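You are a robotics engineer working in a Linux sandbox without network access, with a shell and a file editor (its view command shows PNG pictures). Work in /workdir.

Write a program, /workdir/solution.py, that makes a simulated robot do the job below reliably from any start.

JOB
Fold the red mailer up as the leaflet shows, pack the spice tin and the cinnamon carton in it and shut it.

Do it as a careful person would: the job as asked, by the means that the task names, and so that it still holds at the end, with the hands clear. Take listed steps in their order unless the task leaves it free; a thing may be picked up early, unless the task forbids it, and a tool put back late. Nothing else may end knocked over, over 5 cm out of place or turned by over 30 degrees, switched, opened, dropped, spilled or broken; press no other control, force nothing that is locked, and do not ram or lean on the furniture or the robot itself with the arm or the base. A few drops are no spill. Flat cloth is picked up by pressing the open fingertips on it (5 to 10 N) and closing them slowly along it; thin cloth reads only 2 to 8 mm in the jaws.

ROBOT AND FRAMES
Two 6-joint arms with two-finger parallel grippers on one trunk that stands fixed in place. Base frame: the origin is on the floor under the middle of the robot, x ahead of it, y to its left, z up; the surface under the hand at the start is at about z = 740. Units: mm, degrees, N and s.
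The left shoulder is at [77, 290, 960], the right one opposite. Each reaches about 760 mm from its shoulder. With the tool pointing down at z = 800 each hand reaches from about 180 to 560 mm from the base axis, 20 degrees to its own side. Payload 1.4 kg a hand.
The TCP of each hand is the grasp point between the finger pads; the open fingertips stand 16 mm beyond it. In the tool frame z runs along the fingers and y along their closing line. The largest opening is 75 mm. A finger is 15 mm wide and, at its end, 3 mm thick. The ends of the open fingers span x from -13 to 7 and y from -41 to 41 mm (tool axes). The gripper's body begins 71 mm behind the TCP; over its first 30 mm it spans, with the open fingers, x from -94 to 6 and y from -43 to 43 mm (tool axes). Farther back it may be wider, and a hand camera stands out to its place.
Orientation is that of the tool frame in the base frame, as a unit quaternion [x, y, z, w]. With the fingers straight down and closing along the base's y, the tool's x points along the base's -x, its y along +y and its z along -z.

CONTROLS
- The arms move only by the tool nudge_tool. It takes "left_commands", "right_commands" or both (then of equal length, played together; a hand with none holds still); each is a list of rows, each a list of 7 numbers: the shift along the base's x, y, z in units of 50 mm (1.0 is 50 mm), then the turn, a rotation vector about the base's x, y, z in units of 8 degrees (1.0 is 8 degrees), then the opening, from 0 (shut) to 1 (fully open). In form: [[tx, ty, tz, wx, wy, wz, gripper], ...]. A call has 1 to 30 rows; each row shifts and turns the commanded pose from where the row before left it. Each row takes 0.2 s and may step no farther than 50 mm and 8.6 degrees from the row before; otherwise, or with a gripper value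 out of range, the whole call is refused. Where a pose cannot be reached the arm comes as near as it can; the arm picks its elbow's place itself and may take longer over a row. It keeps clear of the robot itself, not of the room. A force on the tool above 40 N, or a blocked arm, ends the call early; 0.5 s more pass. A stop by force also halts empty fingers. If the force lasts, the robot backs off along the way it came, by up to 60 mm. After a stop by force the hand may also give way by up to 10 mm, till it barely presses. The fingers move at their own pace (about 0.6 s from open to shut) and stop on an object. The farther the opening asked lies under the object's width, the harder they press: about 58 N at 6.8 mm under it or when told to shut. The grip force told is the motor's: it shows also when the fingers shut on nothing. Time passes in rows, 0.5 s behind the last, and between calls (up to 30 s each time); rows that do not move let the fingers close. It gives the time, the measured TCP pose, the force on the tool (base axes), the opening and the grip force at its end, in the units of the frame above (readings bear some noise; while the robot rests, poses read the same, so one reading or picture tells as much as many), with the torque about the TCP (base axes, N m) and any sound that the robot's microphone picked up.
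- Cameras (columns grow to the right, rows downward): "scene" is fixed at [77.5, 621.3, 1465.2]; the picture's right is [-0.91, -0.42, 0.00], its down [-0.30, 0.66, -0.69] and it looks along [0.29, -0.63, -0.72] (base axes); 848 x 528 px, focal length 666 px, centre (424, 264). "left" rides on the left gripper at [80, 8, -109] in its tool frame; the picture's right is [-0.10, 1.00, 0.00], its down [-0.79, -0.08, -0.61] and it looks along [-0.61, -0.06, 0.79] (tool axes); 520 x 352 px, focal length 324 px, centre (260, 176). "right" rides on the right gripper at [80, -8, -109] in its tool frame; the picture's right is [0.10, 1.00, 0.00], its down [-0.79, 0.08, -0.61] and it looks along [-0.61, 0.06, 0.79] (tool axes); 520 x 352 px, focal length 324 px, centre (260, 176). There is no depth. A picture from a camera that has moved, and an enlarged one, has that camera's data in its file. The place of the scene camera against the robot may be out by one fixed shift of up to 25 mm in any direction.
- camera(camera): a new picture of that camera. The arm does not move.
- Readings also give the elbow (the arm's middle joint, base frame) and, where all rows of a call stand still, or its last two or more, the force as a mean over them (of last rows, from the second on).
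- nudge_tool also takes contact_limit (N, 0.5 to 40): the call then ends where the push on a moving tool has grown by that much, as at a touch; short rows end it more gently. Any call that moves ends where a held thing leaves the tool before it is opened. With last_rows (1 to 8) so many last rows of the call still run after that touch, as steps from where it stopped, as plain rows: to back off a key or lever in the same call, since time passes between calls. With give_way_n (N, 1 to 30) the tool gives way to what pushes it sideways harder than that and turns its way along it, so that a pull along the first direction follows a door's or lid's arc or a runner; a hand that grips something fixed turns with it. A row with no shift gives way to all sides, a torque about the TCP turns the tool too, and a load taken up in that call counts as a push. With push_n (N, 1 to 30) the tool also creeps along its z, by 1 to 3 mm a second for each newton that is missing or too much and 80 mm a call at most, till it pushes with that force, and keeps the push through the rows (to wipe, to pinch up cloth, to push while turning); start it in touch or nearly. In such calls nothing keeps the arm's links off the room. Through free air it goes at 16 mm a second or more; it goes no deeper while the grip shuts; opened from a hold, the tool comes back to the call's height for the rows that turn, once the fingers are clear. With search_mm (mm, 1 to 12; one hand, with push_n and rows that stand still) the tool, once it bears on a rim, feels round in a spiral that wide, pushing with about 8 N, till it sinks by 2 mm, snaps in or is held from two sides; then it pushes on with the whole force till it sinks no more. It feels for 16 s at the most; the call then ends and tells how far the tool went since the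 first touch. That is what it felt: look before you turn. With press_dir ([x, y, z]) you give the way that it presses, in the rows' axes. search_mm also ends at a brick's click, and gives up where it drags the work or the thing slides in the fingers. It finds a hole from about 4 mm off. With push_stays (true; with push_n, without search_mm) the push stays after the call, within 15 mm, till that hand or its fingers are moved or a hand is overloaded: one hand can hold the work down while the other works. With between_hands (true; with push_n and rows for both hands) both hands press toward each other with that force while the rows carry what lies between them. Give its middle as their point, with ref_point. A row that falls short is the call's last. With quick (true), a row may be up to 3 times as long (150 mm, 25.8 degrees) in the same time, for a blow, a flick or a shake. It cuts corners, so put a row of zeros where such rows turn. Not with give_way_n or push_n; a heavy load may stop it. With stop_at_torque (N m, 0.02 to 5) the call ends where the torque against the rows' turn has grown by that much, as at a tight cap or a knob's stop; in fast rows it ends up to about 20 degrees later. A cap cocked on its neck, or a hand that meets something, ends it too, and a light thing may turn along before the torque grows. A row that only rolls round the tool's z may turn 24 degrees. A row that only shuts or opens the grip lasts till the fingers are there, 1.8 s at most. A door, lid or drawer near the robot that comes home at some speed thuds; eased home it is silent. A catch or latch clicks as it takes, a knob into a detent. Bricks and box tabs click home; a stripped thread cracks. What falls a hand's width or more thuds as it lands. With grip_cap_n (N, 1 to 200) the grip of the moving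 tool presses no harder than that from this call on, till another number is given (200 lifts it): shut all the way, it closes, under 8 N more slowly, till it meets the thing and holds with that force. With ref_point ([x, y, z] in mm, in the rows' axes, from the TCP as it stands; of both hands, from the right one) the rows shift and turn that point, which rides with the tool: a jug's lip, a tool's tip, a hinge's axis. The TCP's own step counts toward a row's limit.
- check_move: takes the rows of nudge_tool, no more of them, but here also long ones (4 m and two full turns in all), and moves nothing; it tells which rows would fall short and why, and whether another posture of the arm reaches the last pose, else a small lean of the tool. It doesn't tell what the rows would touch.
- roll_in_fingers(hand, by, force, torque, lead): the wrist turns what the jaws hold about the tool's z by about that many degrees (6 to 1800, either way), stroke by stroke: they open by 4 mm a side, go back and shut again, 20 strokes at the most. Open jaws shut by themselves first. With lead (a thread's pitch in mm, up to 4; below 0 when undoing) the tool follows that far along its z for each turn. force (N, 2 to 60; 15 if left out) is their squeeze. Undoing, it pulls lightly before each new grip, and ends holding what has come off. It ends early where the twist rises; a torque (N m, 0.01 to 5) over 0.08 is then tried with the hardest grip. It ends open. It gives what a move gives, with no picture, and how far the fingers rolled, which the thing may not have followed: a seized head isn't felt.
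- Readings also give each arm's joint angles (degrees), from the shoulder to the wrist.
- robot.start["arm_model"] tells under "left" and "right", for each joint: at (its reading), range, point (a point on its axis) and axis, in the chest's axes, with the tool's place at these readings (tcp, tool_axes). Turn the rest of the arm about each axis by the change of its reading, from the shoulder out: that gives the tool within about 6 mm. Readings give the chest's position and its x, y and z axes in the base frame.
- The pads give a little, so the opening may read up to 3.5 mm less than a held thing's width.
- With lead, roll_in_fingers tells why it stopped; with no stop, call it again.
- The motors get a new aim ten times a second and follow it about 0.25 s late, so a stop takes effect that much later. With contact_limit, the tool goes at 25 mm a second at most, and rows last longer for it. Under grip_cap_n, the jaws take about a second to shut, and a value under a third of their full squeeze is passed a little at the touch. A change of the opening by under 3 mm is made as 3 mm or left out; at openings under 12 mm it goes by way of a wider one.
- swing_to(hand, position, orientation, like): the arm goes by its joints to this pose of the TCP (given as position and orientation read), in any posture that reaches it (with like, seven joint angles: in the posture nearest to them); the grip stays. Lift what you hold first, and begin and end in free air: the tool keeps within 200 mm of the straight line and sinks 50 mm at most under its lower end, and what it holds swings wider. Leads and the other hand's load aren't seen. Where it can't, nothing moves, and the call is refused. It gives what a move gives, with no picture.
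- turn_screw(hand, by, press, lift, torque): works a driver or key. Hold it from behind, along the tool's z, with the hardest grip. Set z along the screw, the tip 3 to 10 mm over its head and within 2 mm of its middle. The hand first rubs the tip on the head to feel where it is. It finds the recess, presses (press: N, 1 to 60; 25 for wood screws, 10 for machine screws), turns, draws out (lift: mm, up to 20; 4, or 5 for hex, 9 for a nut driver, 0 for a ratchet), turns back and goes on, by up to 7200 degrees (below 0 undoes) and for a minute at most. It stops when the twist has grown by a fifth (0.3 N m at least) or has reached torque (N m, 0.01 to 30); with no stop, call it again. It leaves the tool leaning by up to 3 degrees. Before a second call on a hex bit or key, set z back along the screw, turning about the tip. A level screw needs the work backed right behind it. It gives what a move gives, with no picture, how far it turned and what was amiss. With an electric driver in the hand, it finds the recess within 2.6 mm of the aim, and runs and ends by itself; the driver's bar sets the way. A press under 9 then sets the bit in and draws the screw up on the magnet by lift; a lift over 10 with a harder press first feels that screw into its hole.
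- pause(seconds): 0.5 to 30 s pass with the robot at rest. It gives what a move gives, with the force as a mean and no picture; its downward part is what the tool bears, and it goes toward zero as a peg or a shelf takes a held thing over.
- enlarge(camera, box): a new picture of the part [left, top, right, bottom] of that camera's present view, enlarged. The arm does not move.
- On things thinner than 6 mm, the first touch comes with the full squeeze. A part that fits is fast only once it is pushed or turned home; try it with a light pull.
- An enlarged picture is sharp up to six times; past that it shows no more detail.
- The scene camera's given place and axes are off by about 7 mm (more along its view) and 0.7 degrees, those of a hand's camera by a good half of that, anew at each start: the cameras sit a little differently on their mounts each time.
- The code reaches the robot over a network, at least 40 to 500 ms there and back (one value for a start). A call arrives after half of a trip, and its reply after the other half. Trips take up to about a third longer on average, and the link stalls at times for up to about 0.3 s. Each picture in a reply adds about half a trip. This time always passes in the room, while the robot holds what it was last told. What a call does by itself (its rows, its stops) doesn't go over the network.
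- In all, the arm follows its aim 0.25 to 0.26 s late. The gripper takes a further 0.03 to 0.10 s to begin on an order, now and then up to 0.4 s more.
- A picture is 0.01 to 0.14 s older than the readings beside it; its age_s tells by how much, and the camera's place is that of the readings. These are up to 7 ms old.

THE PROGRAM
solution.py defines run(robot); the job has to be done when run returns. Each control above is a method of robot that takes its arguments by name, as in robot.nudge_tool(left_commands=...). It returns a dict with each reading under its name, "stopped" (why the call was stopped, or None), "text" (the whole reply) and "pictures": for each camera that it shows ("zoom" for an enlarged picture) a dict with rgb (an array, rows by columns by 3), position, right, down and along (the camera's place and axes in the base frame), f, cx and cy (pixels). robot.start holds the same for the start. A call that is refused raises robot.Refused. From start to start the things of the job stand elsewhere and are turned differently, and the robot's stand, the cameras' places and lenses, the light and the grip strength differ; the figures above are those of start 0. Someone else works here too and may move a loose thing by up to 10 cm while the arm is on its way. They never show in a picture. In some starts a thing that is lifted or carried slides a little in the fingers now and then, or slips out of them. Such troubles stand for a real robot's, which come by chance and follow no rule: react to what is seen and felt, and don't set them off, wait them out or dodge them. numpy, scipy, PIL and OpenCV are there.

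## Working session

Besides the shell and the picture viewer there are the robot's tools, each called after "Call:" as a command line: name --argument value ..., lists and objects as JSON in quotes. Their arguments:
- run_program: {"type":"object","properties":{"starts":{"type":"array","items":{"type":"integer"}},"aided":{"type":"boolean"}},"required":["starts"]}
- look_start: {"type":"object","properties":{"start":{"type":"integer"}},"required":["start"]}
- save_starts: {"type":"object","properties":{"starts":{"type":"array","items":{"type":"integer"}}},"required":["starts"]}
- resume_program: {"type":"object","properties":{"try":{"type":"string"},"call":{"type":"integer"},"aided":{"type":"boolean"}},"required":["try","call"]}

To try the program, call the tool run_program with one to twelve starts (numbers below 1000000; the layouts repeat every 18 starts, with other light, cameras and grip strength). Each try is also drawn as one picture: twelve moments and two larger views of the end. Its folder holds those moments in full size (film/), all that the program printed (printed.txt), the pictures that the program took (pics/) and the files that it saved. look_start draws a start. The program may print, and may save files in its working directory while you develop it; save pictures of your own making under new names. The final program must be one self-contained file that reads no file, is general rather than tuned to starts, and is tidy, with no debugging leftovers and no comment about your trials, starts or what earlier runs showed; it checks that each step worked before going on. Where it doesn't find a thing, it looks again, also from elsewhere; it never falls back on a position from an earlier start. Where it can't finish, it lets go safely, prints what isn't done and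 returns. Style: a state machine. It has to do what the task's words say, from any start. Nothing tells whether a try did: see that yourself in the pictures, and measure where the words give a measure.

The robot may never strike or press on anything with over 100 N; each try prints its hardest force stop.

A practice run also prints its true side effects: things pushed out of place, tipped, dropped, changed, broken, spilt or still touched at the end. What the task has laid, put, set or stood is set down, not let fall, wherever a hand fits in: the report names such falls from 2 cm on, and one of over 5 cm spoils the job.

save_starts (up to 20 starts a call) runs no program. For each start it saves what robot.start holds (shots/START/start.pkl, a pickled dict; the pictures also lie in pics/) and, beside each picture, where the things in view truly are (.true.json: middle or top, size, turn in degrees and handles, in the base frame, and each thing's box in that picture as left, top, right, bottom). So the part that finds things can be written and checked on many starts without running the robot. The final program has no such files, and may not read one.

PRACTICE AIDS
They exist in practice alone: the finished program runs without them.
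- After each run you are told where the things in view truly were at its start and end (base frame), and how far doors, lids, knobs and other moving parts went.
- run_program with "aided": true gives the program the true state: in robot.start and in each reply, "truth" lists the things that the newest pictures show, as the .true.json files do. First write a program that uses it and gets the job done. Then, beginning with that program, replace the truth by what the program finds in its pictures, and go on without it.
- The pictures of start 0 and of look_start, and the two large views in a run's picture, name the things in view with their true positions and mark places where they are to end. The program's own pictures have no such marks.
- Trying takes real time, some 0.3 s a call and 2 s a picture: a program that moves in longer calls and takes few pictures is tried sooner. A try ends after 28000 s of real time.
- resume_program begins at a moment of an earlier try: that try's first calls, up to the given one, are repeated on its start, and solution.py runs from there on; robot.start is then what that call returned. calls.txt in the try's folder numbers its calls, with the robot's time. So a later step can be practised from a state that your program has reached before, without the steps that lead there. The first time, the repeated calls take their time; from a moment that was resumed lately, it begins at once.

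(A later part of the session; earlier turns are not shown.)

Call:
run_program --starts '[0]' --aided true

```text
start 0: the program ran to its end; ended at 2 s after 7 calls; force stops 0; side effects: none; picture: runs/002_start0/film.png
truly, at the start (base frame, mm): red mailer middle [329.0, -13.0, 741.0], turned -80.0 degrees; spice tin middle [394.0, 370.0, 750.0], turned -121.0 degrees; red mailer inside top [333.0, -12.0, 743.0], turned -80.0 degrees; cinnamon carton middle [460.0, -387.0, 750.0], turned -71.0 degrees; red mailer left outer wall middle [307.0, 116.0, 741.0], turned to -0.0 degrees (shut 90.0, open 0.0); red mailer left wall top middle [301.0, 152.0, 741.0], turned to 0.0 degrees (shut 90.0, open 0.0); red mailer left inner wall middle [295.0, 186.0, 741.0], turned to 0.0 degrees (shut 90.0, open 0.0); red mailer left back ear middle [398.0, 122.0, 741.0], turned to 0.0 degrees (shut 90.0, open 0.0); red mailer left front ear middle [220.0, 92.0, 741.0], turned to -0.0 degrees (shut 90.0, open 0.0); red mailer right outer wall middle [351.0, -142.0, 741.0], turned to -0.0 degrees (shut 90.0, open 0.0); red mailer right front ear middle [260.0, -148.0, 741.0], turned to -0.0 degrees (shut 90.0, open 0.0); red mailer right wall top middle [357.0, -177.0, 741.0], turned to 0.0 degrees (shut 90.0, open 0.0); red mailer right inner wall middle [363.0, -212.0, 741.0], turned to 0.0 degrees (shut 90.0, open 0.0); red mailer front wall middle [239.0, -28.0, 741.0], turned to 0.0 degrees (shut 90.0, open 0.0); red mailer back wall middle [420.0, 2.0, 741.0], turned to -0.0 degrees (shut 90.0, open 0.0); red mailer right back ear middle [438.0, -117.0, 741.0], turned to 0.0 degrees (shut 90.0, open 0.0)
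truly, at the end (base frame, mm): red mailer middle [329.0, -13.0, 741.0], turned -80.0 degrees; spice tin middle [394.0, 370.0, 750.0], turned -121.0 degrees; red mailer inside top [333.0, -12.0, 743.0], turned -80.0 degrees; cinnamon carton middle [460.0, -387.0, 750.0], turned -71.0 degrees; red mailer left outer wall middle [307.0, 116.0, 741.0], turned to -0.0 degrees (shut 90.0, open 0.0); red mailer left wall top middle [301.0, 152.0, 741.0], turned to 0.0 degrees (shut 90.0, open 0.0); red mailer left inner wall middle [295.0, 186.0, 741.0], turned to 0.0 degrees (shut 90.0, open 0.0); red mailer left back ear middle [398.0, 122.0, 741.0], turned to 0.0 degrees (shut 90.0, open 0.0); red mailer left front ear middle [220.0, 92.0, 741.0], turned to -0.0 degrees (shut 90.0, open 0.0); red mailer right outer wall middle [351.0, -142.0, 741.0], turned to -0.0 degrees (shut 90.0, open 0.0); red mailer right front ear middle [260.0, -148.0, 741.0], turned to -0.0 degrees (shut 90.0, open 0.0); red mailer right wall top middle [357.0, -177.0, 741.0], turned to 0.0 degrees (shut 90.0, open 0.0); red mailer right inner wall middle [363.0, -212.0, 741.0], turned to 0.0 degrees (shut 90.0, open 0.0); red mailer front wall middle [239.0, -28.0, 741.0], turned to 0.0 degrees (shut 90.0, open 0.0); red mailer back wall middle [420.0, 2.0, 741.0], turned to -0.0 degrees (shut 90.0, open 0.0); red mailer right back ear middle [438.0, -117.0, 741.0], turned to 0.0 degrees (shut 90.0, open 0.0)
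truly, parts that move: red mailer left outer wall turns from 90 (shut) to 0 (open) degrees: -0 at the start, -0 to -0 on the way, -0 at the end; red mailer left wall top turns from 90 (shut) to 0 (open) degrees: 0 at the start, 0 to 0 on the way, 0 at the end; red mailer left inner wall turns from 90 (shut) to 0 (open) degrees: 0 at the start, 0 to 0 on the way, 0 at the end; red mailer left back ear turns from 90 (shut) to 0 (open) degrees: 0 at the start, 0 to 0 on the way, 0 at the end; red mailer left front ear turns from 90 (shut) to 0 (open) degrees: -0 at the start, -0 to -0 on the way, -0 at the end; red mailer right outer wall turns from 90 (shut) to 0 (open) degrees: -0 at the start, -0 to -0 on the way, -0 at the end; red mailer right front ear turns from 90 (shut) to 0 (open) degrees: -0 at the start, -0 to -0 on the way, -0 at the end; red mailer right wall top turns from 90 (shut) to 0 (open) degrees: 0 at the start, 0 to 0 on the way, 0 at the end
centre': [420.0, 2.0, 741.0], 'moves': 'turns', 'axis': [0.17, -0.99, 0.0], 'pivot': [387.0, -3.0, 741.0], 'now': -0.0, 'shut_open': [90.0, 0.0]}, {'name': 'red mailer right back ear', 'centre': [438.0, -117.0, 741.0], 'handles': [[438.0, -138.0, 741.0]], 'moves': 'turns', 'axis': [-0.99, -0.17, 0.0], 'pivot': [436.0, -91.0, 741.0], 'now': 0.0, 'shut_open': [90.0, 0.0]}]
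1.76 times; it has an f, cx and cy of its own
{'position': array([  77.5,  621.3, 1465.2]), 'right': array([-0.9083, -0.4183,  0.    ]), 'down': array([-0.3029,  0.6578, -0.6896]), 'along': array([ 0.2884, -0.6264, -0.7242]), 'f': 1172.9, 'cx': 746.2, 'cy': 464.6, 'age_s': 0.058, 'rgb': (528, 848, 3)}
4.80 times; it has an f, cx and cy of its own
{'position': array([  77.5,  621.3, 1465.2]), 'right': array([-0.9083, -0.4183,  0.    ]), 'down': array([-0.3029,  0.6578, -0.6896]), 'along': array([ 0.2884, -0.6264, -0.7242]), 'f': 3198.8, 'cx': 1835.2, 'cy': 931.2, 'age_s': 0.105, 'rgb': (528, 848, 3)}
4.80 times; it has an f, cx and cy of its own
{'position': array([  77.5,  621.3, 1465.2]), 'right': array([-0.9083, -0.4183,  0.    ]), 'down': array([-0.3029,  0.6578, -0.6896]), 'along': array([ 0.2884, -0.6264, -0.7242]), 'f': 3198.8, 'cx': 1499.2, 'cy': 1171.2, 'age_s': 0.047, 'rgb': (528, 848, 3)}
3.77 times; it has an f, cx and cy of its own
{'position': array([  77.5,  621.3, 1465.2]), 'right': array([-0.9083, -0.4183,  0.    ]), 'down': array([-0.3029,  0.6578, -0.6896]), 'along': array([ 0.2884, -0.6264, -0.7242]), 'f': 2513.3, 'cx': 1381.9, 'cy': 543.1, 'age_s': 0.055, 'rgb': (528, 848, 3)}
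4.40 times; it has an f, cx and cy of its own
{'position': array([  77.5,  621.3, 1465.2]), 'right': array([-0.9083, -0.4183,  0.    ]), 'down': array([-0.3029,  0.6578, -0.6896]), 'along': array([ 0.2884, -0.6264, -0.7242]), 'f': 2932.2, 'cx': 1167.6, 'cy': 809.6, 'age_s': 0.082, 'rgb': (528, 848, 3)}
2.03 times; it has an f, cx and cy of its own
{'position': array([  77.5,  621.3, 1465.2]), 'right': array([-0.9083, -0.4183,  0.    ]), 'down': array([-0.3029,  0.6578, -0.6896]), 'along': array([ 0.2884, -0.6264, -0.7242]), 'f': 1353.3, 'cx': 401.7, 'cy': 251.8, 'age_s': 0.044, 'rgb': (528, 848, 3)}
2.93 times; it has an f, cx and cy of its own
{'position': array([  77.5,  621.3, 1465.2]), 'right': array([-0.9083, -0.4183,  0.    ]), 'down': array([-0.3029,  0.6578, -0.6896]), 'along': array([ 0.2884, -0.6264, -0.7242]), 'f': 1954.8, 'cx': 714.4, 'cy': 305.1, 'age_s': 0.052, 'rgb': (528, 848, 3)}
```

```bash
cd /workdir; ls -R runs/002_start0; cat runs/002_start0/calls.txt; python3 -c "
import cv2,glob,numpy as np
f=sorted(glob.glob('runs/002_start0/pics/*zoom*.png')); print(f)
ims=[cv2.imread(x) for x in f]
cv2.imwrite('pics/a.png',np.clip(1.5*np.vstack([np.hstack(ims[1:3]),np.hstack(ims[3:5])]).astype(float),0,255))
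cv2.imwrite('pics/b.png',np.clip(1.6*np.hstack(ims[5:7]).astype(float),0,255))
"
```

```text
runs/002_start0:
calls.txt
film
film.png
pics
printed.txt
solution.py

runs/002_start0/film:
00_0s.png
01_0s.png
02_0s.png
03_0s.png
04_0s.png
05_0s.png
06_2s.png
07_2s.png
08_2s.png
09_2s.png
10_2s.png
11_2s.png

runs/002_start0/pics:
000_left.json
000_left.png
000_right.json
000_right.png
000_scene.json
000_scene.png
001_zoom.json
001_zoom.png
002_zoom.json
002_zoom.png
003_zoom.json
003_zoom.png
004_zoom.json
004_zoom.png
005_zoom.json
005_zoom.png
006_zoom.json
006_zoom.png
007_zoom.json
007_zoom.png
1 0.1 s enlarge
2 0.5 s enlarge
3 0.9 s enlarge
4 1.2 s enlarge
5 1.6 s enlarge
6 1.9 s enlarge
7 2.3 s enlarge
['runs/002_start0/pics/001_zoom.png', 'runs/002_start0/pics/002_zoom.png', 'runs/002_start0/pics/003_zoom.png', 'runs/002_start0/pics/004_zoom.png', 'runs/002_start0/pics/005_zoom.png', 'runs/002_start0/pics/006_zoom.png', 'runs/002_start0/pics/007_zoom.png'][ WARN:0@0.366] global loadsave.cpp:1063 imwrite_ Unsupported depth image for selected encoder is fallbacked to CV_8U.
```

View /workdir/pics/a.png

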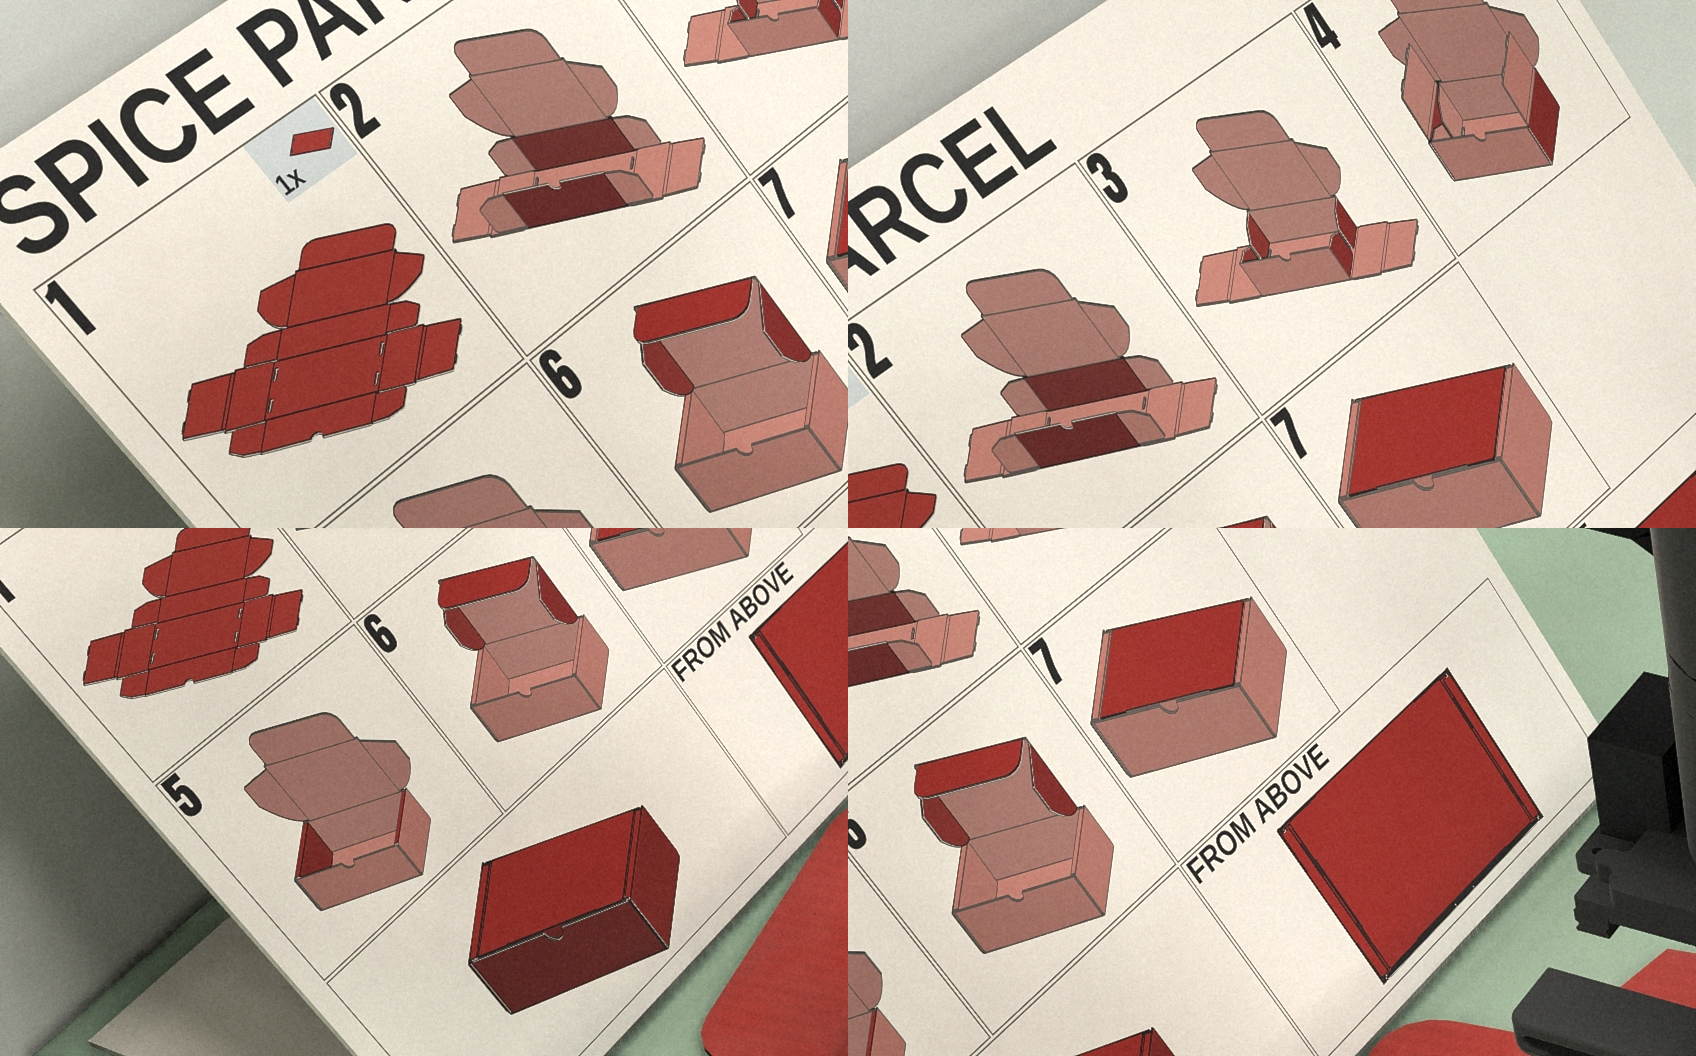

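View /workdir/pics/b.png

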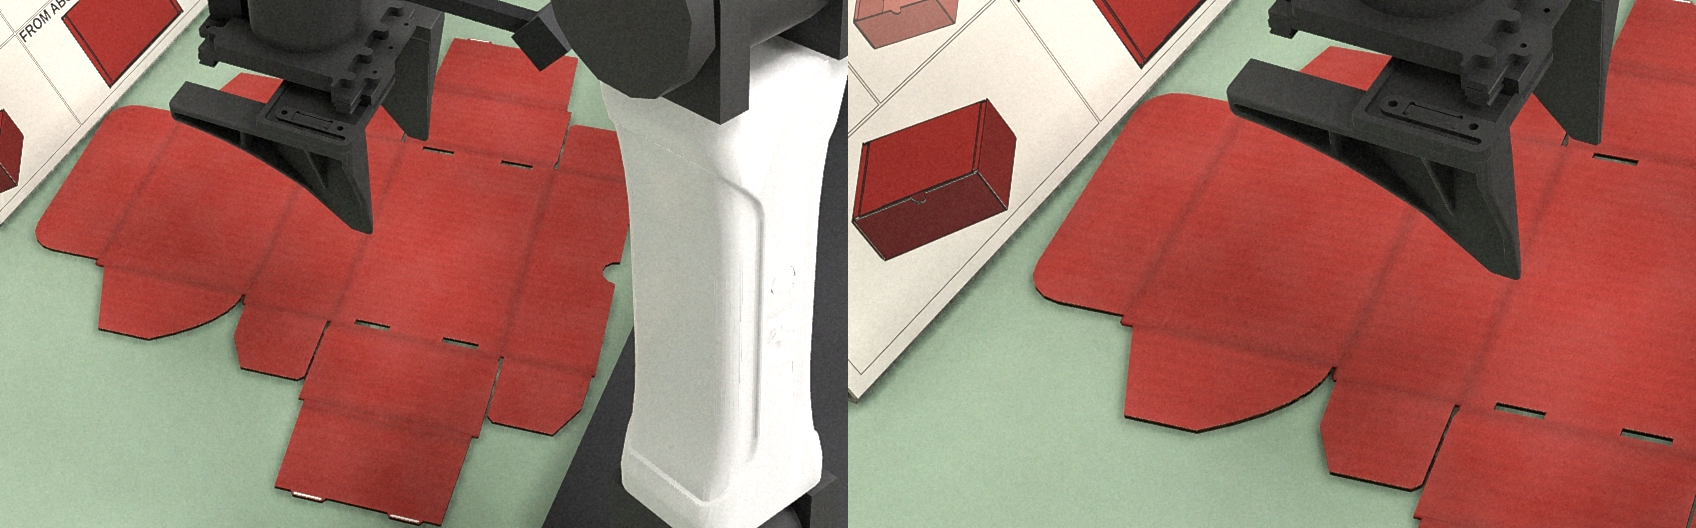

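```bash
cd /workdir; pip list 2>/dev/null | head -40; which gcc g++ cc; mkdir -p dev; cat > solution.py <<'EOF'
import numpy as np, cv2, time
def show(r):
    print(r['text'].replace('\n',' | ')[:900]); print('  pics',list(r.get('pictures',{}).keys()), 'stopped',r['stopped'], 'truth',len(r.get('truth',[])))
def run(robot):
    print([a for a in dir(robot) if not a.startswith('_')])
    r=robot.nudge_tool(left_commands=[[0,0,-0.5,0,0,0,0]]*4); show(r); print(r.keys())
    r=robot.nudge_tool(left_commands=[[0,0,0,0,0,0,0]]*2); show(r)
    r=robot.nudge_tool(left_commands=[[0,0,0,0,0,0,0]]*2); show(r)
    r=robot.nudge_tool(left_commands=[[0,0,0.5,0,0,0,0]]*4); show(r)
    r=robot.check_move(left_commands=[[5,0,0,0,0,0,0],[0,0,0,0,-5,0,0]]); print(r)
    r=robot.pause(seconds=1); show(r)
    r=robot.camera(camera='left'); show(r)
EOF
```

```text
which: no gcc in (/usr/local/sbin:/usr/local/bin:/usr/sbin:/usr/bin:/sbin:/bin)
which: no g++ in (/usr/local/sbin:/usr/local/bin:/usr/sbin:/usr/bin:/sbin:/bin)
which: no cc in (/usr/local/sbin:/usr/local/bin:/usr/sbin:/usr/bin:/sbin:/bin)
```

Call:
run_program --starts '[4]' --aided true

```text
start 4: the program ran to its end; ended at 7 s after 7 calls; force stops 0; side effects: none; picture: runs/003_start4/film.png
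truly, at the start (base frame, mm): red mailer middle [432.0, 31.0, 741.0], turned -79.0 degrees; spice tin middle [591.0, 270.0, 750.0], turned 146.0 degrees; red mailer inside top [436.0, 32.0, 743.0], turned -79.0 degrees; cinnamon carton middle [561.0, -371.0, 750.0], turned 145.0 degrees; red mailer left inner wall middle [394.0, 229.0, 741.0], turned to 0.0 degrees (shut 90.0, open 0.0); red mailer left wall top middle [401.0, 195.0, 741.0], turned to 0.0 degrees (shut 90.0, open 0.0); red mailer left outer wall middle [407.0, 159.0, 741.0], turned to -0.0 degrees (shut 90.0, open 0.0); red mailer right inner wall middle [471.0, -168.0, 741.0], turned to 0.0 degrees (shut 90.0, open 0.0); red mailer left front ear middle [321.0, 133.0, 741.0], turned to -0.0 degrees (shut 90.0, open 0.0)
truly, at the end (base frame, mm): red mailer middle [432.0, 31.0, 741.0], turned -79.0 degrees; spice tin middle [591.0, 270.0, 750.0], turned 146.0 degrees; red mailer inside top [436.0, 32.0, 743.0], turned -79.0 degrees; cinnamon carton middle [561.0, -371.0, 750.0], turned 145.0 degrees; red mailer left inner wall middle [394.0, 229.0, 741.0], turned to 0.0 degrees (shut 90.0, open 0.0); red mailer left wall top middle [401.0, 195.0, 741.0], turned to 0.0 degrees (shut 90.0, open 0.0); red mailer left outer wall middle [407.0, 159.0, 741.0], turned to -0.0 degrees (shut 90.0, open 0.0); red mailer right inner wall middle [471.0, -168.0, 741.0], turned to 0.0 degrees (shut 90.0, open 0.0); red mailer left front ear middle [321.0, 133.0, 741.0], turned to -0.0 degrees (shut 90.0, open 0.0); red mailer left back ear middle [498.0, 167.0, 741.0], turned to 0.0 degrees (shut 90.0, open 0.0)
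truly, parts that move: red mailer left inner wall turns from 90 (shut) to 0 (open) degrees: 0 at the start, 0 to 0 on the way, 0 at the end; red mailer left wall top turns from 90 (shut) to 0 (open) degrees: 0 at the start, 0 to 0 on the way, 0 at the end; red mailer left outer wall turns from 90 (shut) to 0 (open) degrees: -0 at the start, -0 to -0 on the way, -0 at the end; red mailer right inner wall turns from 90 (shut) to 0 (open) degrees: 0 at the start, 0 to 0 on the way, 0 at the end; red mailer left front ear turns from 90 (shut) to 0 (open) degrees: -0 at the start, -0 to -0 on the way, -0 at the end; red mailer left back ear turns from 90 (shut) to 0 (open) degrees: 0 at the start, 0 to 0 on the way, 0 at the end
aw': 146.0, 'tilt': 0, 'foot_top_z': [740.0, 760.0]}, {'name': 'red mailer inside', 'top': [436.0, 32.0, 743.0], 'size': [152.0, 91.0], 'yaw': -79.0}, {'name': 'cinnamon carton', 'centre': [561.0, -371.0, 750.0], 'size': [110.0, 44.0, 20.0], 'yaw': 145.0, 'tilt': 0, 'foot_top_z': [740.0, 760.0]}, {'name': 'red mailer left inner wall', 'centre': [394.0, 229.0, 741.0], 'handles': [[389.0, 253.0, 741.0]], 'moves': 'turns', 'axis': [0.98, 0.19, 0.0], 'pivot': [400.0, 198.0, 741.0], 'now': 0.0, 'shut_open': [90.0, 0.0]}, {'name': 'red mailer left wall top', 'centre': [401.0, 195.0, 741.0], 'moves': 'turns', 'axis': [0.98, 0.19, 0.0], 'pivot': [401.0, 191.0, 741.0], 'now': 0.0, 'shut_open': [90.0, 0.0]}, {'name': 'red mailer left outer wall', 'centre': [407.0, 159.0, 741.0], 'moves': 'turns', 'axis': [0.98, 0.19, 0.0], 'pivot': [414.0, 127.0, 741.0], 'now': -0.0, 'shut_open': [90.0, 0.0]}, {'name': 'red mailer right inner wall', 'centre': [471.0, -168.0, 741.0], 'handles': [[475.0, -191.0, 741.0]], 'moves': 'turns', 'axis': [-0.98, -0.19, 0.0], 'pivot': [465.0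, -136.0, 741.0], 'now': 0.0, 'shut_open': [90.0, 0.0]}, {'name': 'red mailer left front ear', 'centre': [321.0, 133.0, 741.0], 'handles': [[321.0, 154.0, 741.0]], 'moves': 'turns', 'axis': [0.98, 0.19, 0.0], 'pivot': [324.0, 107.0, 741.0], 'now': -0.0, 'shut_open': [90.0, 0.0]}, {'name': 'red mailer left back ear', 'centre': [498.0, 167.0, 741.0], 'handles': [[490.0, 187.0, 741.0]], 'moves': 'turns', 'axis': [0.98, 0.19, 0.0], 'pivot': [505.0, 142.0, 741.0], 'now': 0.0, 'shut_open': [90.0, 0.0]}], 'pictures': {}}
time_s: 6.4 | left_position: [327.8, 524.5, 947.8] | left_orientation: [-0.001, 1.0, 0.004, -0.004] | left_wrist_force: [-0.6, -0.3, -1.7] | left_mean force: [0.04, 0.27, -1.34] | left_ft_torque: [0.0, -0.03, 0.02] | left_gripper_width: 0.0 | left_finger_force: 45.4 | left_joint angles: [-35.5, 25.3, 0.0, 80.9, 73.9, 90.7, -35.4] | left_elbow: [167.9, 377.1, 1199.1] | right_position: [325.7, -524.8, 953.4] | right_orientation: [0.002, 1.0, -0.007, 0.001] | right_wrist_force: [0.2, 0.1, 0.2] | right_mean force: [0.27, 0.19, 0.11] | right_ft_torque: [0.04, 0.0, 0.02] | right_gripper_width: 75.0 | right_finger_force: 0.0 | right_joint angles: [-35.7, 24.2, 0.0, 81.2, 74.1, 90.6, -35.5] | right_elbow: [163.9, -374.9, 1201.1] | chest position: [-0.1, 0.0, 960.1] | chest axes: [[1.0, 0.0, 0.0], [0.0, 1.0, 0.0], [0.0, 0.0, 1.0]]
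  pics [] stopped None truth 10
taken
  pics ['left'] stopped None truth 10
```

```bash
cd /workdir; cat runs/003_start4/printed.txt | cut -c1-1000; cat runs/003_start4/calls.txt; ls runs/003_start4/pics
```

```text
['Refused', 'start']
time_s: 1.4 | left_position: [330.1, 526.6, 859.3] | left_orientation: [0.0, 1.0, 0.011, 0.007] | left_wrist_force: [1.5, 1.1, 1.1] | left_ft_torque: [-0.05, 0.05, -0.05] | left_gripper_width: 0.0 | left_finger_force: 45.5 | left_joint angles: [-35.5, 28.7, 0.0, 96.4, 53.5, 90.7, -35.5] | left_elbow: [179.1, 385.0, 1192.0] | right_position: [325.7, -524.8, 953.4] | right_orientation: [0.002, 1.0, -0.007, 0.001] | right_wrist_force: [0.5, 0.0, 0.4] | right_ft_torque: [-0.01, -0.02, 0.01] | right_gripper_width: 75.0 | right_finger_force: 0.0 | right_joint angles: [-35.7, 24.2, 0.0, 81.2, 74.1, 90.6, -35.5] | right_elbow: [163.9, -374.9, 1201.1] | left joints allow a turn about the tool's z of: [80.0, -160.0] | chest position: [-0.1, 0.0, 960.1] | chest axes: [[1.0, 0.0, 0.0], [0.0, 1.0, 0.0], [0.0, 0.0, 1.0]]
  pics [] stopped None truth 10
dict_keys(['stopped', 'text', 'time_s', 'left_position', 'left_orientation', 'left_wrist_force', 'left_ft_torque', 'left_gripper_width', 'left_finger_force', 'left_joint angles', 'left_elbow', 'right_position', 'right_orientation', 'right_wrist_force', 'right_ft_torque', 'right_gripper_width', 'right_finger_force', 'right_joint angles', 'right_elbow', "left joints allow a turn about the tool's z of", 'chest position', 'chest axes', 'truth', 'pictures'])
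time_s: 2.4 | left_position: [329.9, 526.7, 859.1] | left_orientation: [0.0, 1.0, 0.011, 0.006] | left_wrist_force: [-0.2, -0.5, 1.4] | left_mean force: [-0.94, -0.06, 1.15] | left_ft_torque: [-0.03, 0.04, -0.01] | left_gripper_width: 0.0 | left_finger_force: 45.6 | left_joint angles: [-35.6, 28.7, 0.0, 96.4, 53.5, 90.7, -35.5] | left_elbow: [179.1, 385.0, 1192.0] | right_position: [325.7, -524.8, 953.4] | right_orientation: [0.002, 1.0, -0.007, 0.001] | right_wrist_force: [-0.3, 0.1, -0.5] | right_mean force: [0.22, 0.14, -0.22] | right_ft_torque: [-0.01, -0.01, 0.02] | right_gripper_width: 75.0 | right_finger_force: 0.0 | right_joint angles: [-35.7, 24.2, 0.0, 81.2, 74.1, 90.6, -35.5] | right_elbow: [163.9, -374.9, 1201.1] | left joints allow a turn about the tool's z of: [80.0, -160.0] | chest position: [-0.1, 0.0, 960.1] | chest axes: [[1.0, 0.0, 0.0], [0.0, 1.0, 0.0], [0.0, 0.0, 1.0
  pics [] stopped None truth 10
time_s: 3.4 | left_position: [329.9, 526.7, 859.1] | left_orientation: [0.0, 1.0, 0.011, 0.006] | left_wrist_force: [-0.1, 1.0, 0.6] | left_mean force: [-0.29, 0.14, 1.2] | left_ft_torque: [-0.03, 0.01, -0.05] | left_gripper_width: 0.0 | left_finger_force: 45.1 | left_joint angles: [-35.6, 28.7, 0.0, 96.4, 53.5, 90.7, -35.5] | left_elbow: [179.1, 385.0, 1192.0] | right_position: [325.7, -524.8, 953.4] | right_orientation: [0.002, 1.0, -0.007, 0.001] | right_wrist_force: [0.0, 0.8, 0.6] | right_mean force: [-0.21, 0.41, 0.16] | right_ft_torque: [0.01, 0.01, -0.01] | right_gripper_width: 75.0 | right_finger_force: 0.1 | right_joint angles: [-35.7, 24.2, 0.0, 81.2, 74.1, 90.6, -35.5] | right_elbow: [163.9, -374.9, 1201.1] | left joints allow a turn about the tool's z of: [80.0, -160.0] | chest position: [-0.1, 0.0, 960.1] | chest axes: [[1.0, 0.0, 0.0], [0.0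, 1.0, 0.0], [0.0, 0.0, 1.0]]
  pics [] stopped None truth 10
time_s: 4.7 | left_position: [327.8, 524.4, 947.8] | left_orientation: [-0.001, 1.0, 0.004, -0.004] | left_wrist_force: [-0.1, -0.8, -1.5] | left_ft_torque: [0.05, -0.01, -0.03] | left_gripper_width: 0.0 | left_finger_force: 45.1 | left_joint angles: [-35.5, 25.3, 0.0, 80.9, 73.9, 90.7, -35.4] | left_elbow: [167.9, 377.1, 1199.1] | right_position: [325.7, -524.8, 953.4] | right_orientation: [0.002, 1.0, -0.007, 0.001] | right_wrist_force: [-0.1, -0.2, 0.2] | right_ft_torque: [-0.01, 0.04, 0.01] | right_gripper_width: 75.0 | right_finger_force: 0.1 | right_joint angles: [-35.7, 24.2, 0.0, 81.2, 74.1, 90.6, -35.5] | right_elbow: [163.9, -374.9, 1201.1] | left joints allow a turn about the tool's z of: [80.0, -160.0] | chest position: [-0.1, 0.0, 960.1] | chest axes: [[1.0, 0.0, 0.0], [0.0, 1.0, 0.0], [0.0, 0.0, 1.0]]
  pics [] stopped None truth 10
{'stopped': None, 'text': 'left hand would fall short: row 1, 2 (row 1: joint 4 at its end (1 is at the shoulder); short by 158.0 mm and 0.0 degrees; another posture of the arm reaches the last pose)', 'left hand would fall short': 'row 1, 2 (row 1: joint 4 at its end (1 is at the shoulder); short by 158.0 mm and 0.0 degrees; another posture of the arm reaches the last pose)', 'truth': [{'name': 'red mailer', 'centre': [432.0, 31.0, 741.0], 'size': [196.0, 118.0, 3.0], 'yaw': -79.0, 'tilt': 0, 'foot_top_z': [740.0, 743.0]}, {'name': 'spice tin', 'centre': [591.0, 270.0, 750.0], 'size': [85.0, 52.0, 20.0], 'yaw': 146.0, 'tilt': 0, 'foot_top_z': [740.0, 760.0]}, {'name': 'red mailer inside', 'top': [436.0, 32.0, 743.0], 'size': [152.0, 91.0], 'yaw': -79.0}, {'name': 'cinnamon carton', 'centre': [561.0, -371.0, 750.0], 'size': [110.0, 44.0, 20.0], 'yaw': 145.0, 'tilt': 0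, 'foot_top_z': [740.0, 760.0]}, {'name': 'red mailer left inner wall', 'centre': [394.0, 229.0, 741.0], 'handles': [[38
time_s: 6.4 | left_position: [327.8, 524.5, 947.8] | left_orientation: [-0.001, 1.0, 0.004, -0.004] | left_wrist_force: [-0.6, -0.3, -1.7] | left_mean force: [0.04, 0.27, -1.34] | left_ft_torque: [0.0, -0.03, 0.02] | left_gripper_width: 0.0 | left_finger_force: 45.4 | left_joint angles: [-35.5, 25.3, 0.0, 80.9, 73.9, 90.7, -35.4] | left_elbow: [167.9, 377.1, 1199.1] | right_position: [325.7, -524.8, 953.4] | right_orientation: [0.002, 1.0, -0.007, 0.001] | right_wrist_force: [0.2, 0.1, 0.2] | right_mean force: [0.27, 0.19, 0.11] | right_ft_torque: [0.04, 0.0, 0.02] | right_gripper_width: 75.0 | right_finger_force: 0.0 | right_joint angles: [-35.7, 24.2, 0.0, 81.2, 74.1, 90.6, -35.5] | right_elbow: [163.9, -374.9, 1201.1] | chest position: [-0.1, 0.0, 960.1] | chest axes: [[1.0, 0.0, 0.0], [0.0, 1.0, 0.0], [0.0, 0.0, 1.0]]
  pics [] stopped None truth 10
taken
  pics ['left'] stopped None truth 10
1 1.4 s nudge_tool
2 2.4 s nudge_tool
3 3.4 s nudge_tool
4 4.7 s nudge_tool
5 4.8 s check_move
6 6.4 s pause
7 6.5 s camera
000_left.json
000_left.png
000_right.json
000_right.png
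000_scene.json
000_scene.png
008_left.json
008_left.png
```

```bash
cd /workdir; cat > dev/lib0.py <<'EOF'
import numpy as np, cv2, pickle
from scipy.spatial.transform import Rotation as Rot, Slerp
np.set_printoptions(precision=1,suppress=True,linewidth=200)
A=np.array
def unit(v): v=A(v,float); return v/np.linalg.norm(v)
def rot(axis,deg): return Rot.from_rotvec(unit(axis)*np.radians(deg)).as_matrix()
def pose(p,R):
    T=np.eye(4);T[:3,:3]=R;T[:3,3]=p;return T
def frame(z,x):
    z=unit(z);x=A(x,float);x=unit(x-z*(x@z));return np.c_[x,np.cross(z,x),z]
DOWN=frame([0,0,-1],[-1,0,0])
class Kin:
    def __init__(s,m,chest=(0,0,960.)):
        s.at=A(m['at']);s.rng=A(m['range']);s.pt=A(m['point'])+chest;s.ax=A(m['axis'])
        U,_,V=np.linalg.svd(A(m['tool_axes']).T)
        s.T0=pose(A(m['tcp'])+chest,U@V)
        s.J=[0,1,3,4,5,6]
    def fk(s,q,allp=False):
        T=np.eye(4);P=[];X=[]
        for j in s.J:
            P.append(T[:3,:3]@s.pt[j]+T[:3,3]);X.append(T[:3,:3]@unit(s.ax[j]))
            R=rot(s.ax[j],q[j]-s.at[j]);T=T@pose(s.pt[j]-R@s.pt[j],R)
        T=T@s.T0
        return (T,A(P),A(X)) if allp else T
class Bot:
    def __init__(s,robot):
        s.robot=robot;s.r=robot.start;s.log=[]
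        s.cmd={h:s.read(h) for h in('left','right')}
        s.g={h:s.r[h+'_gripper_width']/75 for h in s.cmd}
        s.truth={}
        s.note(s.r)
    def note(s,r):
        for t in r.get('truth',[]): s.truth[t['name'].replace('red mailer ','')]=t
    def read(s,h): return pose(s.r[h+'_position'],Rot.from_quat(s.r[h+'_orientation']).as_matrix())
    def box(s):
        m=s.truth['red mailer'];return pose([m['centre'][0],m['centre'][1],740],rot([0,0,1],m['yaw']+90))
    def angles(s):
        ab=lambda n:''.join(w[0] for w in n.split()).upper() if ' ' in n else n
        m=s.truth['red mailer']
        return f"box {m['centre']} {m['yaw']} t{m['tilt']} "+' '.join(f"{ab(n)}={t['now']:.0f}" for n,t in s.truth.items() if 'now' in t and abs(t['now'])>0.5)
    def rows(s,h,Ts,gs):
        out=[];c=s.cmd[h]
        for T,g in zip(Ts,gs):
            out.append([*((T[:3,3]-c[:3,3])/50),*(Rot.from_matrix(T[:3,:3]@c[:3,:3].T).as_rotvec(degrees=True)/8),float(np.clip(g,0,1))]);c=T
        s.cmd[h]=c;s.g[h]=gs[-1]
        return [[float(x) for x in r] for r in out]
    def play(s,paths,**kw):
        n=max(len(p) for p in paths.values())
        for i in range(0,n,30):
            args={}
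            for h,p in paths.items():
                p=(list(p)+[p[-1]]*n)[:n][i:i+30]
                args[h+'_commands']=s.rows(h,[x[0] for x in p],[x[1] for x in p])
            s.r=s.robot.nudge_tool(**args,**kw);s.note(s.r)
            s.log.append({k:v for k,v in s.r.items() if k not in('pictures',)}|{'cmd':{h:T.copy() for h,T in s.cmd.items()}})
            if s.r['stopped']:
                print('STOPPED',s.r['stopped'])
                for h in paths: s.cmd[h]=s.read(h)
                break
        return s.r
    def line(s,h,Ts,g=None,step=40,deg=8,start=None):
        if isinstance(Ts,np.ndarray) and Ts.ndim==2: Ts=[Ts]
        g=s.g[h] if g is None else g
        c=s.cmd[h] if start is None else start;out=[]
        for T in Ts:
            w=Rot.from_matrix(T[:3,:3]@c[:3,:3].T).as_rotvec()
            n=int(max(1,np.ceil(np.linalg.norm(T[:3,3]-c[:3,3])/step),np.ceil(np.degrees(np.linalg.norm(w))/deg)))
            for k in range(1,n+1):
                out.append((pose(c[:3,3]+(T[:3,3]-c[:3,3])*k/n,Rot.from_rotvec(w*k/n).as_matrix()@c[:3,:3]),g))
            c=T
        return out
    def move(s,h,Ts,g=None,step=40,deg=8,**kw): return s.play({h:s.line(h,Ts,g,step,deg)},**kw)
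    def move2(s,L,R,gl=None,gr=None,step=40,deg=8,**kw): return s.play({'left':s.line('left',L,gl,step,deg),'right':s.line('right',R,gr,step,deg)},**kw)
    def pic(s,cam,box=None):
        r=s.robot.camera(camera=cam) if box is None else s.robot.enlarge(camera=cam,box=[int(x) for x in box])
        s.note(r);p=r['pictures'][cam if box is None else 'zoom']
        s.log.append({'pic':p,'cam':cam,'state':{k:v for k,v in s.r.items() if k not in('pictures','truth')},'cmd':{h:T.copy() for h,T in s.cmd.items()},'truth':dict(s.truth)})
        return p
    def zoom(s,P,half):
        c=s.scene;u=proj(c,A([P]))[0]
        w=half*c['f']/((A(P)-c['position'])@c['along'])
        return s.pic('scene',[max(0,u[0]-w*1.6),max(0,u[1]-w),min(848,u[0]+w*1.6),min(528,u[1]+w)])
    def say(s,tag,h=None):
        t=f'{len(s.log):3d} {tag} '
        if h:
            B=np.linalg.inv(s.box());t+=f"p{(B@s.read(h))[:3,3]} err{s.read(h)[:3,3]-s.cmd[h][:3,3]} F{A(s.r[h+'_wrist_force'])} w{s.r[h+'_gripper_width']} "
        print(t+s.angles())
    def save(s): pickle.dump(s.log,open('log.pkl','wb'))
def proj(c,P):
    d=A(P,float)-c['position'];z=d@c['along']
    return np.stack([c['cx']+c['f']*(d@c['right'])/z,c['cy']+c['f']*(d@c['down'])/z],-1)
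EOF
cat > dev/e1.py <<'EOF'
def run(robot):
    b=Bot(robot);b.scene=robot.start['pictures']['scene'];B=b.box()
    for u,v in((0,0),(-40,150),(-40,-150),(200,80),(200,-80),(80,120),(80,-120)):
        b.zoom((B@[u,v,0,1])[:3],110)
    b.pic('scene');print(b.truth.keys())
    # hand camera views
    for h,sg in(('left',1),('right',-1)):
        home=b.cmd[h]
        for p,R in (([330,120,980],DOWN),([420,60,960],rot([0,1,0],10)@DOWN),([400,100,900],rot([0,0,1],-30*sg)@DOWN),([380,150,880],rot([1,0,0],-30*sg)@rot([0,0,1],-60*sg)@DOWN),([400,0,860],rot([0,1,0],-15)@DOWN),([330,120,980],DOWN)):
            b.move(h,pose([p[0],p[1]*sg,p[2]],R),g=1);b.pic(h);b.say('view',h)
        b.move(h,home)
    # gripper shape
    h='left'
    c=b.scene
    P=A([400,200,900.])
    for g in(0,1):
      for az in(0,-45,-90,45):
        R=rot([1,0,0],-25)@rot([0,0,1],az)@DOWN
        b.move(h,pose(P,R),g=g);b.zoom(P+R@[-20,0,-50],100);b.say('shape',h)
    b.save()
EOF
cat dev/lib0.py dev/e1.py > solution.py
```

```text
(no output)
```

Call:
run_program --starts '[4]' --aided true

```text
start 4: the program ran to its end; ended at 51 s after 50 calls; force stops 0; side effects: none; picture: runs/004_start4/film.png
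truly, at the start (base frame, mm): red mailer middle [432.0, 31.0, 741.0], turned -79.0 degrees; spice tin middle [591.0, 270.0, 750.0], turned 146.0 degrees; red mailer inside top [436.0, 32.0, 743.0], turned -79.0 degrees; cinnamon carton middle [561.0, -371.0, 750.0], turned 145.0 degrees; red mailer left inner wall middle [394.0, 229.0, 741.0], turned to 0.0 degrees (shut 90.0, open 0.0); red mailer left wall top middle [401.0, 195.0, 741.0], turned to 0.0 degrees (shut 90.0, open 0.0); red mailer left outer wall middle [407.0, 159.0, 741.0], turned to -0.0 degrees (shut 90.0, open 0.0); red mailer right inner wall middle [471.0, -168.0, 741.0], turned to 0.0 degrees (shut 90.0, open 0.0); red mailer left front ear middle [321.0, 133.0, 741.0], turned to -0.0 degrees (shut 90.0, open 0.0)
truly, at the end (base frame, mm): red mailer middle [432.0, 31.0, 741.0], turned -79.0 degrees; spice tin middle [591.0, 270.0, 750.0], turned 146.0 degrees; red mailer inside top [436.0, 32.0, 743.0], turned -79.0 degrees; cinnamon carton middle [561.0, -371.0, 750.0], turned 145.0 degrees; red mailer left inner wall middle [394.0, 229.0, 741.0], turned to 0.0 degrees (shut 90.0, open 0.0); red mailer left wall top middle [401.0, 195.0, 741.0], turned to 0.0 degrees (shut 90.0, open 0.0); red mailer left outer wall middle [407.0, 159.0, 741.0], turned to -0.0 degrees (shut 90.0, open 0.0); red mailer left front ear middle [321.0, 133.0, 741.0], turned to -0.0 degrees (shut 90.0, open 0.0); red mailer left back ear middle [498.0, 167.0, 741.0], turned to 0.0 degrees (shut 90.0, open 0.0); red mailer front wall middle [343.0, 14.0, 741.0], turned to 0.0 degrees (shut 90.0, open 0.0); red mailer left lid wing middle [590.0, 175.0, 741.0], turned to 0.0 degrees (shut 90.0, open 0.0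); red mailer back wall middle [522.0, 48.0, 741.0], turned to -0.0 degrees (shut 90.0, open 0.0); red mailer lid middle [610.0, 65.0, 741.0], turned to -0.0 degrees (shut 90.0, open 0.0); red mailer right front ear middle [367.0, -105.0, 741.0], turned to -0.0 degrees (shut 90.0, open 0.0); red mailer right outer wall middle [457.0, -98.0, 741.0], turned to -0.0 degrees (shut 90.0, open 0.0); red mailer right back ear middle [544.0, -71.0, 741.0], turned to 0.0 degrees (shut 90.0, open 0.0)
truly, parts that move: red mailer left inner wall turns from 90 (shut) to 0 (open) degrees: 0 at the start, 0 to 0 on the way, 0 at the end; red mailer left wall top turns from 90 (shut) to 0 (open) degrees: 0 at the start, 0 to 0 on the way, 0 at the end; red mailer left outer wall turns from 90 (shut) to 0 (open) degrees: -0 at the start, -0 to -0 on the way, -0 at the end; red mailer right inner wall turns from 90 (shut) to 0 (open) degrees: 0 at the start, 0 to 0 on the way, 0 at the end; red mailer left front ear turns from 90 (shut) to 0 (open) degrees: -0 at the start, -0 to -0 on the way, -0 at the end; red mailer front wall turns from 90 (shut) to 0 (open) degrees: 0 at the start, 0 to 0 on the way, 0 at the end; red mailer left back ear turns from 90 (shut) to 0 (open) degrees: 0 at the start, 0 to 0 on the way, 0 at the end; red mailer back wall turns from 90 (shut) to 0 (open) degrees: -0 at the start, -0 to -0 on the way, -0 at the end
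dict_keys(['red mailer', 'spice tin', 'inside', 'cinnamon carton', 'left inner wall', 'left wall top', 'left outer wall', 'right inner wall', 'left front ear'])
 10 view p[-85.  107.  242.7] err[-1.9 -0.2  2.7] F[-3.5  2.8 -2.3] w75.0 box [432.0, 31.0, 741.0] -79.0 t0 
 12 view p[-51.5  73.  232.9] err[-52.5  32.8  12.9] F[-4.3  2.1 -2. ] w75.0 box [432.0, 31.0, 741.0] -79.0 t0 
 14 view p[-61.2 114.2 169.4] err[-49.9  31.4   9.4] F[ 5.6 -3.3  0.4] w75.0 box [432.0, 31.0, 741.0] -79.0 t0 
 16 view p[-70.4 167.2 148.3] err[-49.   31.7   8.3] F[ 2.6 -1.  -0.9] w75.0 box [432.0, 31.0, 741.0] -79.0 t0 
 18 view p[-80.   18.3 131.6] err[-50.   33.7  11.6] F[-3.7  5.5 -0.2] w75.0 box [432.0, 31.0, 741.0] -79.0 t0 
 20 view p[-127.1  149.3  245.7] err[-51.3  33.3   5.7] F[-0.8  0.1 -1. ] w75.0 box [432.0, 31.0, 741.0] -79.0 t0 
 23 view p[-129.8 -127.1  239.5] err[-1.2  1.5 -0.5] F[ 0.  -1.  -1.7] w75.0 box [432.0, 31.0, 741.0] -79.0 t0 
 25 view p[ -83.8 -108.7  228.6] err[-49.5 -31.7   8.6] F[-4.1 -1.8 -1.7] w75.0 box [432.0, 31.0, 741.0] -79.0 t0 
 27 view p[-110.2 -143.7  167.7] err[-48.8 -31.1   7.7] F[-0.7 -0.7 -0.5] w75.0 box [432.0, 31.0, 741.0] -79.0 t0 
 29 view p[-139.2 -189.4  148.3] err[-48.5 -31.5   8.3] F[ 0.4  0.7 -0.4] w75.0 box [432.0, 31.0, 741.0] -79.0 t0 
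 31 view p[-91.7 -45.5 131.4] err[-49.3 -31.2  11.4] F[-3.4 -4.2 -1.1] w75.0 box [432.0, 31.0, 741.0] -79.0 t0 
 33 view p[-183.6 -149.3  246. ] err[-49.7 -30.6   6. ] F[ 1.8  1.6 -0.9] w75.0 box [432.0, 31.0, 741.0] -79.0 t0 
 36 shape p[-41.6 214.4 173.8] err[-49.7  33.5  13.8] F[ 0.1 -0.7  2.4] w0.0 box [432.0, 31.0, 741.0] -79.0 t0 
 38 shape p[-41.1 215.6 167.7] err[-49.5  34.8   7.7] F[-1.9  0.8 -0.8] w0.0 box [432.0, 31.0, 741.0] -79.0 t0 
 40 shape p[-40.7 215.4 169.5] err[-49.1  34.7   9.5] F[1.3 0.  0.5] w0.0 box [432.0, 31.0, 741.0] -79.0 t0 
 42 shape p[-41.7 212.  170.7] err[-49.4  31.1  10.7] F[ 0.7 -0.4  0.3] w0.0 box [432.0, 31.0, 741.0] -79.0 t0 
 44 shape p[-44.7 215.5 168.9] err[-53.   34.    8.9] F[-1.6  0.1 -1. ] w74.8 box [432.0, 31.0, 741.0] -79.0 t0 
 46 shape p[-40.2 215.2 168.7] err[-48.5  34.6   8.7] F[ 3.8  0.6 -0.3] w74.8 box [432.0, 31.0, 741.0] -79.0 t0 
 48 shape p[-40.9 215.6 169.3] err[-49.3  34.8   9.3] F[4.3 1.4 0.1] w74.8 box [432.0, 31.0, 741.0] -79.0 t0 
 50 shape p[-42.6 212.3 170.3] err[-50.3  31.3  10.3] F[2.6 0.2 0.8] w74.8 box [432.0, 31.0, 741.0] -79.0 t0
```

```bash
cd /workdir; ls runs/004_start4/ runs/004_start4/pics | grep -v json | tr '\n' ' '
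```

```text
runs/004_start4/: calls.txt film film.png log.pkl pics printed.txt solution.py  runs/004_start4/pics: 000_left.png 000_right.png 000_scene.png 001_zoom.png 002_zoom.png 003_zoom.png 004_zoom.png 005_zoom.png 006_zoom.png 007_zoom.png 008_scene.png 010_left.png 012_left.png 015_left.png 017_left.png 019_left.png 022_left.png 026_right.png 028_right.png 030_right.png 032_right.png 035_right.png 037_right.png 041_zoom.png 043_zoom.png 045_zoom.png 048_zoom.png 050_zoom.png 052_zoom.png 055_zoom.png 057_zoom.png 
```

```bash
cd /workdir; cat > dev/mont.py <<'EOF'
import sys,glob,cv2,numpy as np,os
def mont(files,cols=3,w=630,out='pics/m.png',gain=1.0,labels=None):
    ims=[]
    for i,f in enumerate(files):
        im=cv2.imread(f) if isinstance(f,str) else f
        h=int(w*528/848)
        s=min(w/im.shape[1],h/im.shape[0]);im=cv2.resize(im,None,fx=s,fy=s,interpolation=cv2.INTER_AREA if s<1 else cv2.INTER_CUBIC)
        im=np.clip(im*gain,0,255).astype(np.uint8)
        c=np.zeros((h,w,3),np.uint8);c[:im.shape[0],:im.shape[1]]=im[:h,:w]
        t=labels[i] if labels else (os.path.basename(f)[:-4] if isinstance(f,str) else str(i))
        cv2.putText(c,t,(4,16),0,0.5,(0,0,0),3);cv2.putText(c,t,(4,16),0,0.5,(0,255,255),1)
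        ims.append(c)
    while len(ims)%cols: ims.append(ims[0]*0)
    cv2.imwrite(out,np.vstack([np.hstack(ims[i:i+cols]) for i in range(0,len(ims),cols)]))
if __name__=='__main__':
    run=sorted(glob.glob('runs/%s*'%sys.argv[1]))[-1] if sys.argv[1]!='last' else sorted(glob.glob('runs/*'))[-1]
    pat=sys.argv[2] if len(sys.argv)>2 else '*'
    fs=[f for f in sorted(glob.glob(f'{run}/pics/*{pat}*.png')) if not os.path.basename(f).startswith('000')]
    sl=sys.argv[3] if len(sys.argv)>3 else ':'
    fs=eval(f'fs[{sl}]') if ':' in sl else [fs[int(i)] for i in sl.split(',')]
    cols=int(sys.argv[4]) if len(sys.argv)>4 else 3
    w=int(sys.argv[5]) if len(sys.argv)>5 else 520
    mont(fs,cols,w,gain=float(sys.argv[6]) if len(sys.argv)>6 else 1.0);print(run,len(fs))
EOF
python3 dev/mont.py 004 zoom 7:15 3 600 1.5
cat > dev/rect.py <<'EOF'
exec(open('dev/lib0.py').read())
L=pickle.load(open('runs/004_start4/log.pkl','rb'))
P=[x for x in L if 'pic' in x]
B=pose([432,31,740],rot([0,0,1],11))
S=2.5
u=np.arange(320,-150,-1/S);v=np.arange(260,-260,-1/S)
U,V=np.meshgrid(u,v,indexing='ij')
W=np.stack([U,V,U*0+2.5,U*0+1],-1)@B.T
acc=np.zeros(U.shape+(3,));n=np.zeros(U.shape)
for x in P[:7]:
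    c=x['pic'];q=proj(c,W[...,:3]).astype(np.float32)-0.5
    im=cv2.remap(c['rgb'],q[...,0],q[...,1],cv2.INTER_LINEAR)
    ok=(q[...,0]>1)&(q[...,0]<846)&(q[...,1]>1)&(q[...,1]<526)
    acc+=im*ok[...,None];n+=ok
im=(acc/np.maximum(n,1)[...,None]).astype(np.uint8)
cv2.imwrite('pics/rect.png',im[...,::-1])
EOF
python3 dev/rect.py
```

```text
runs/004_start4 8
```

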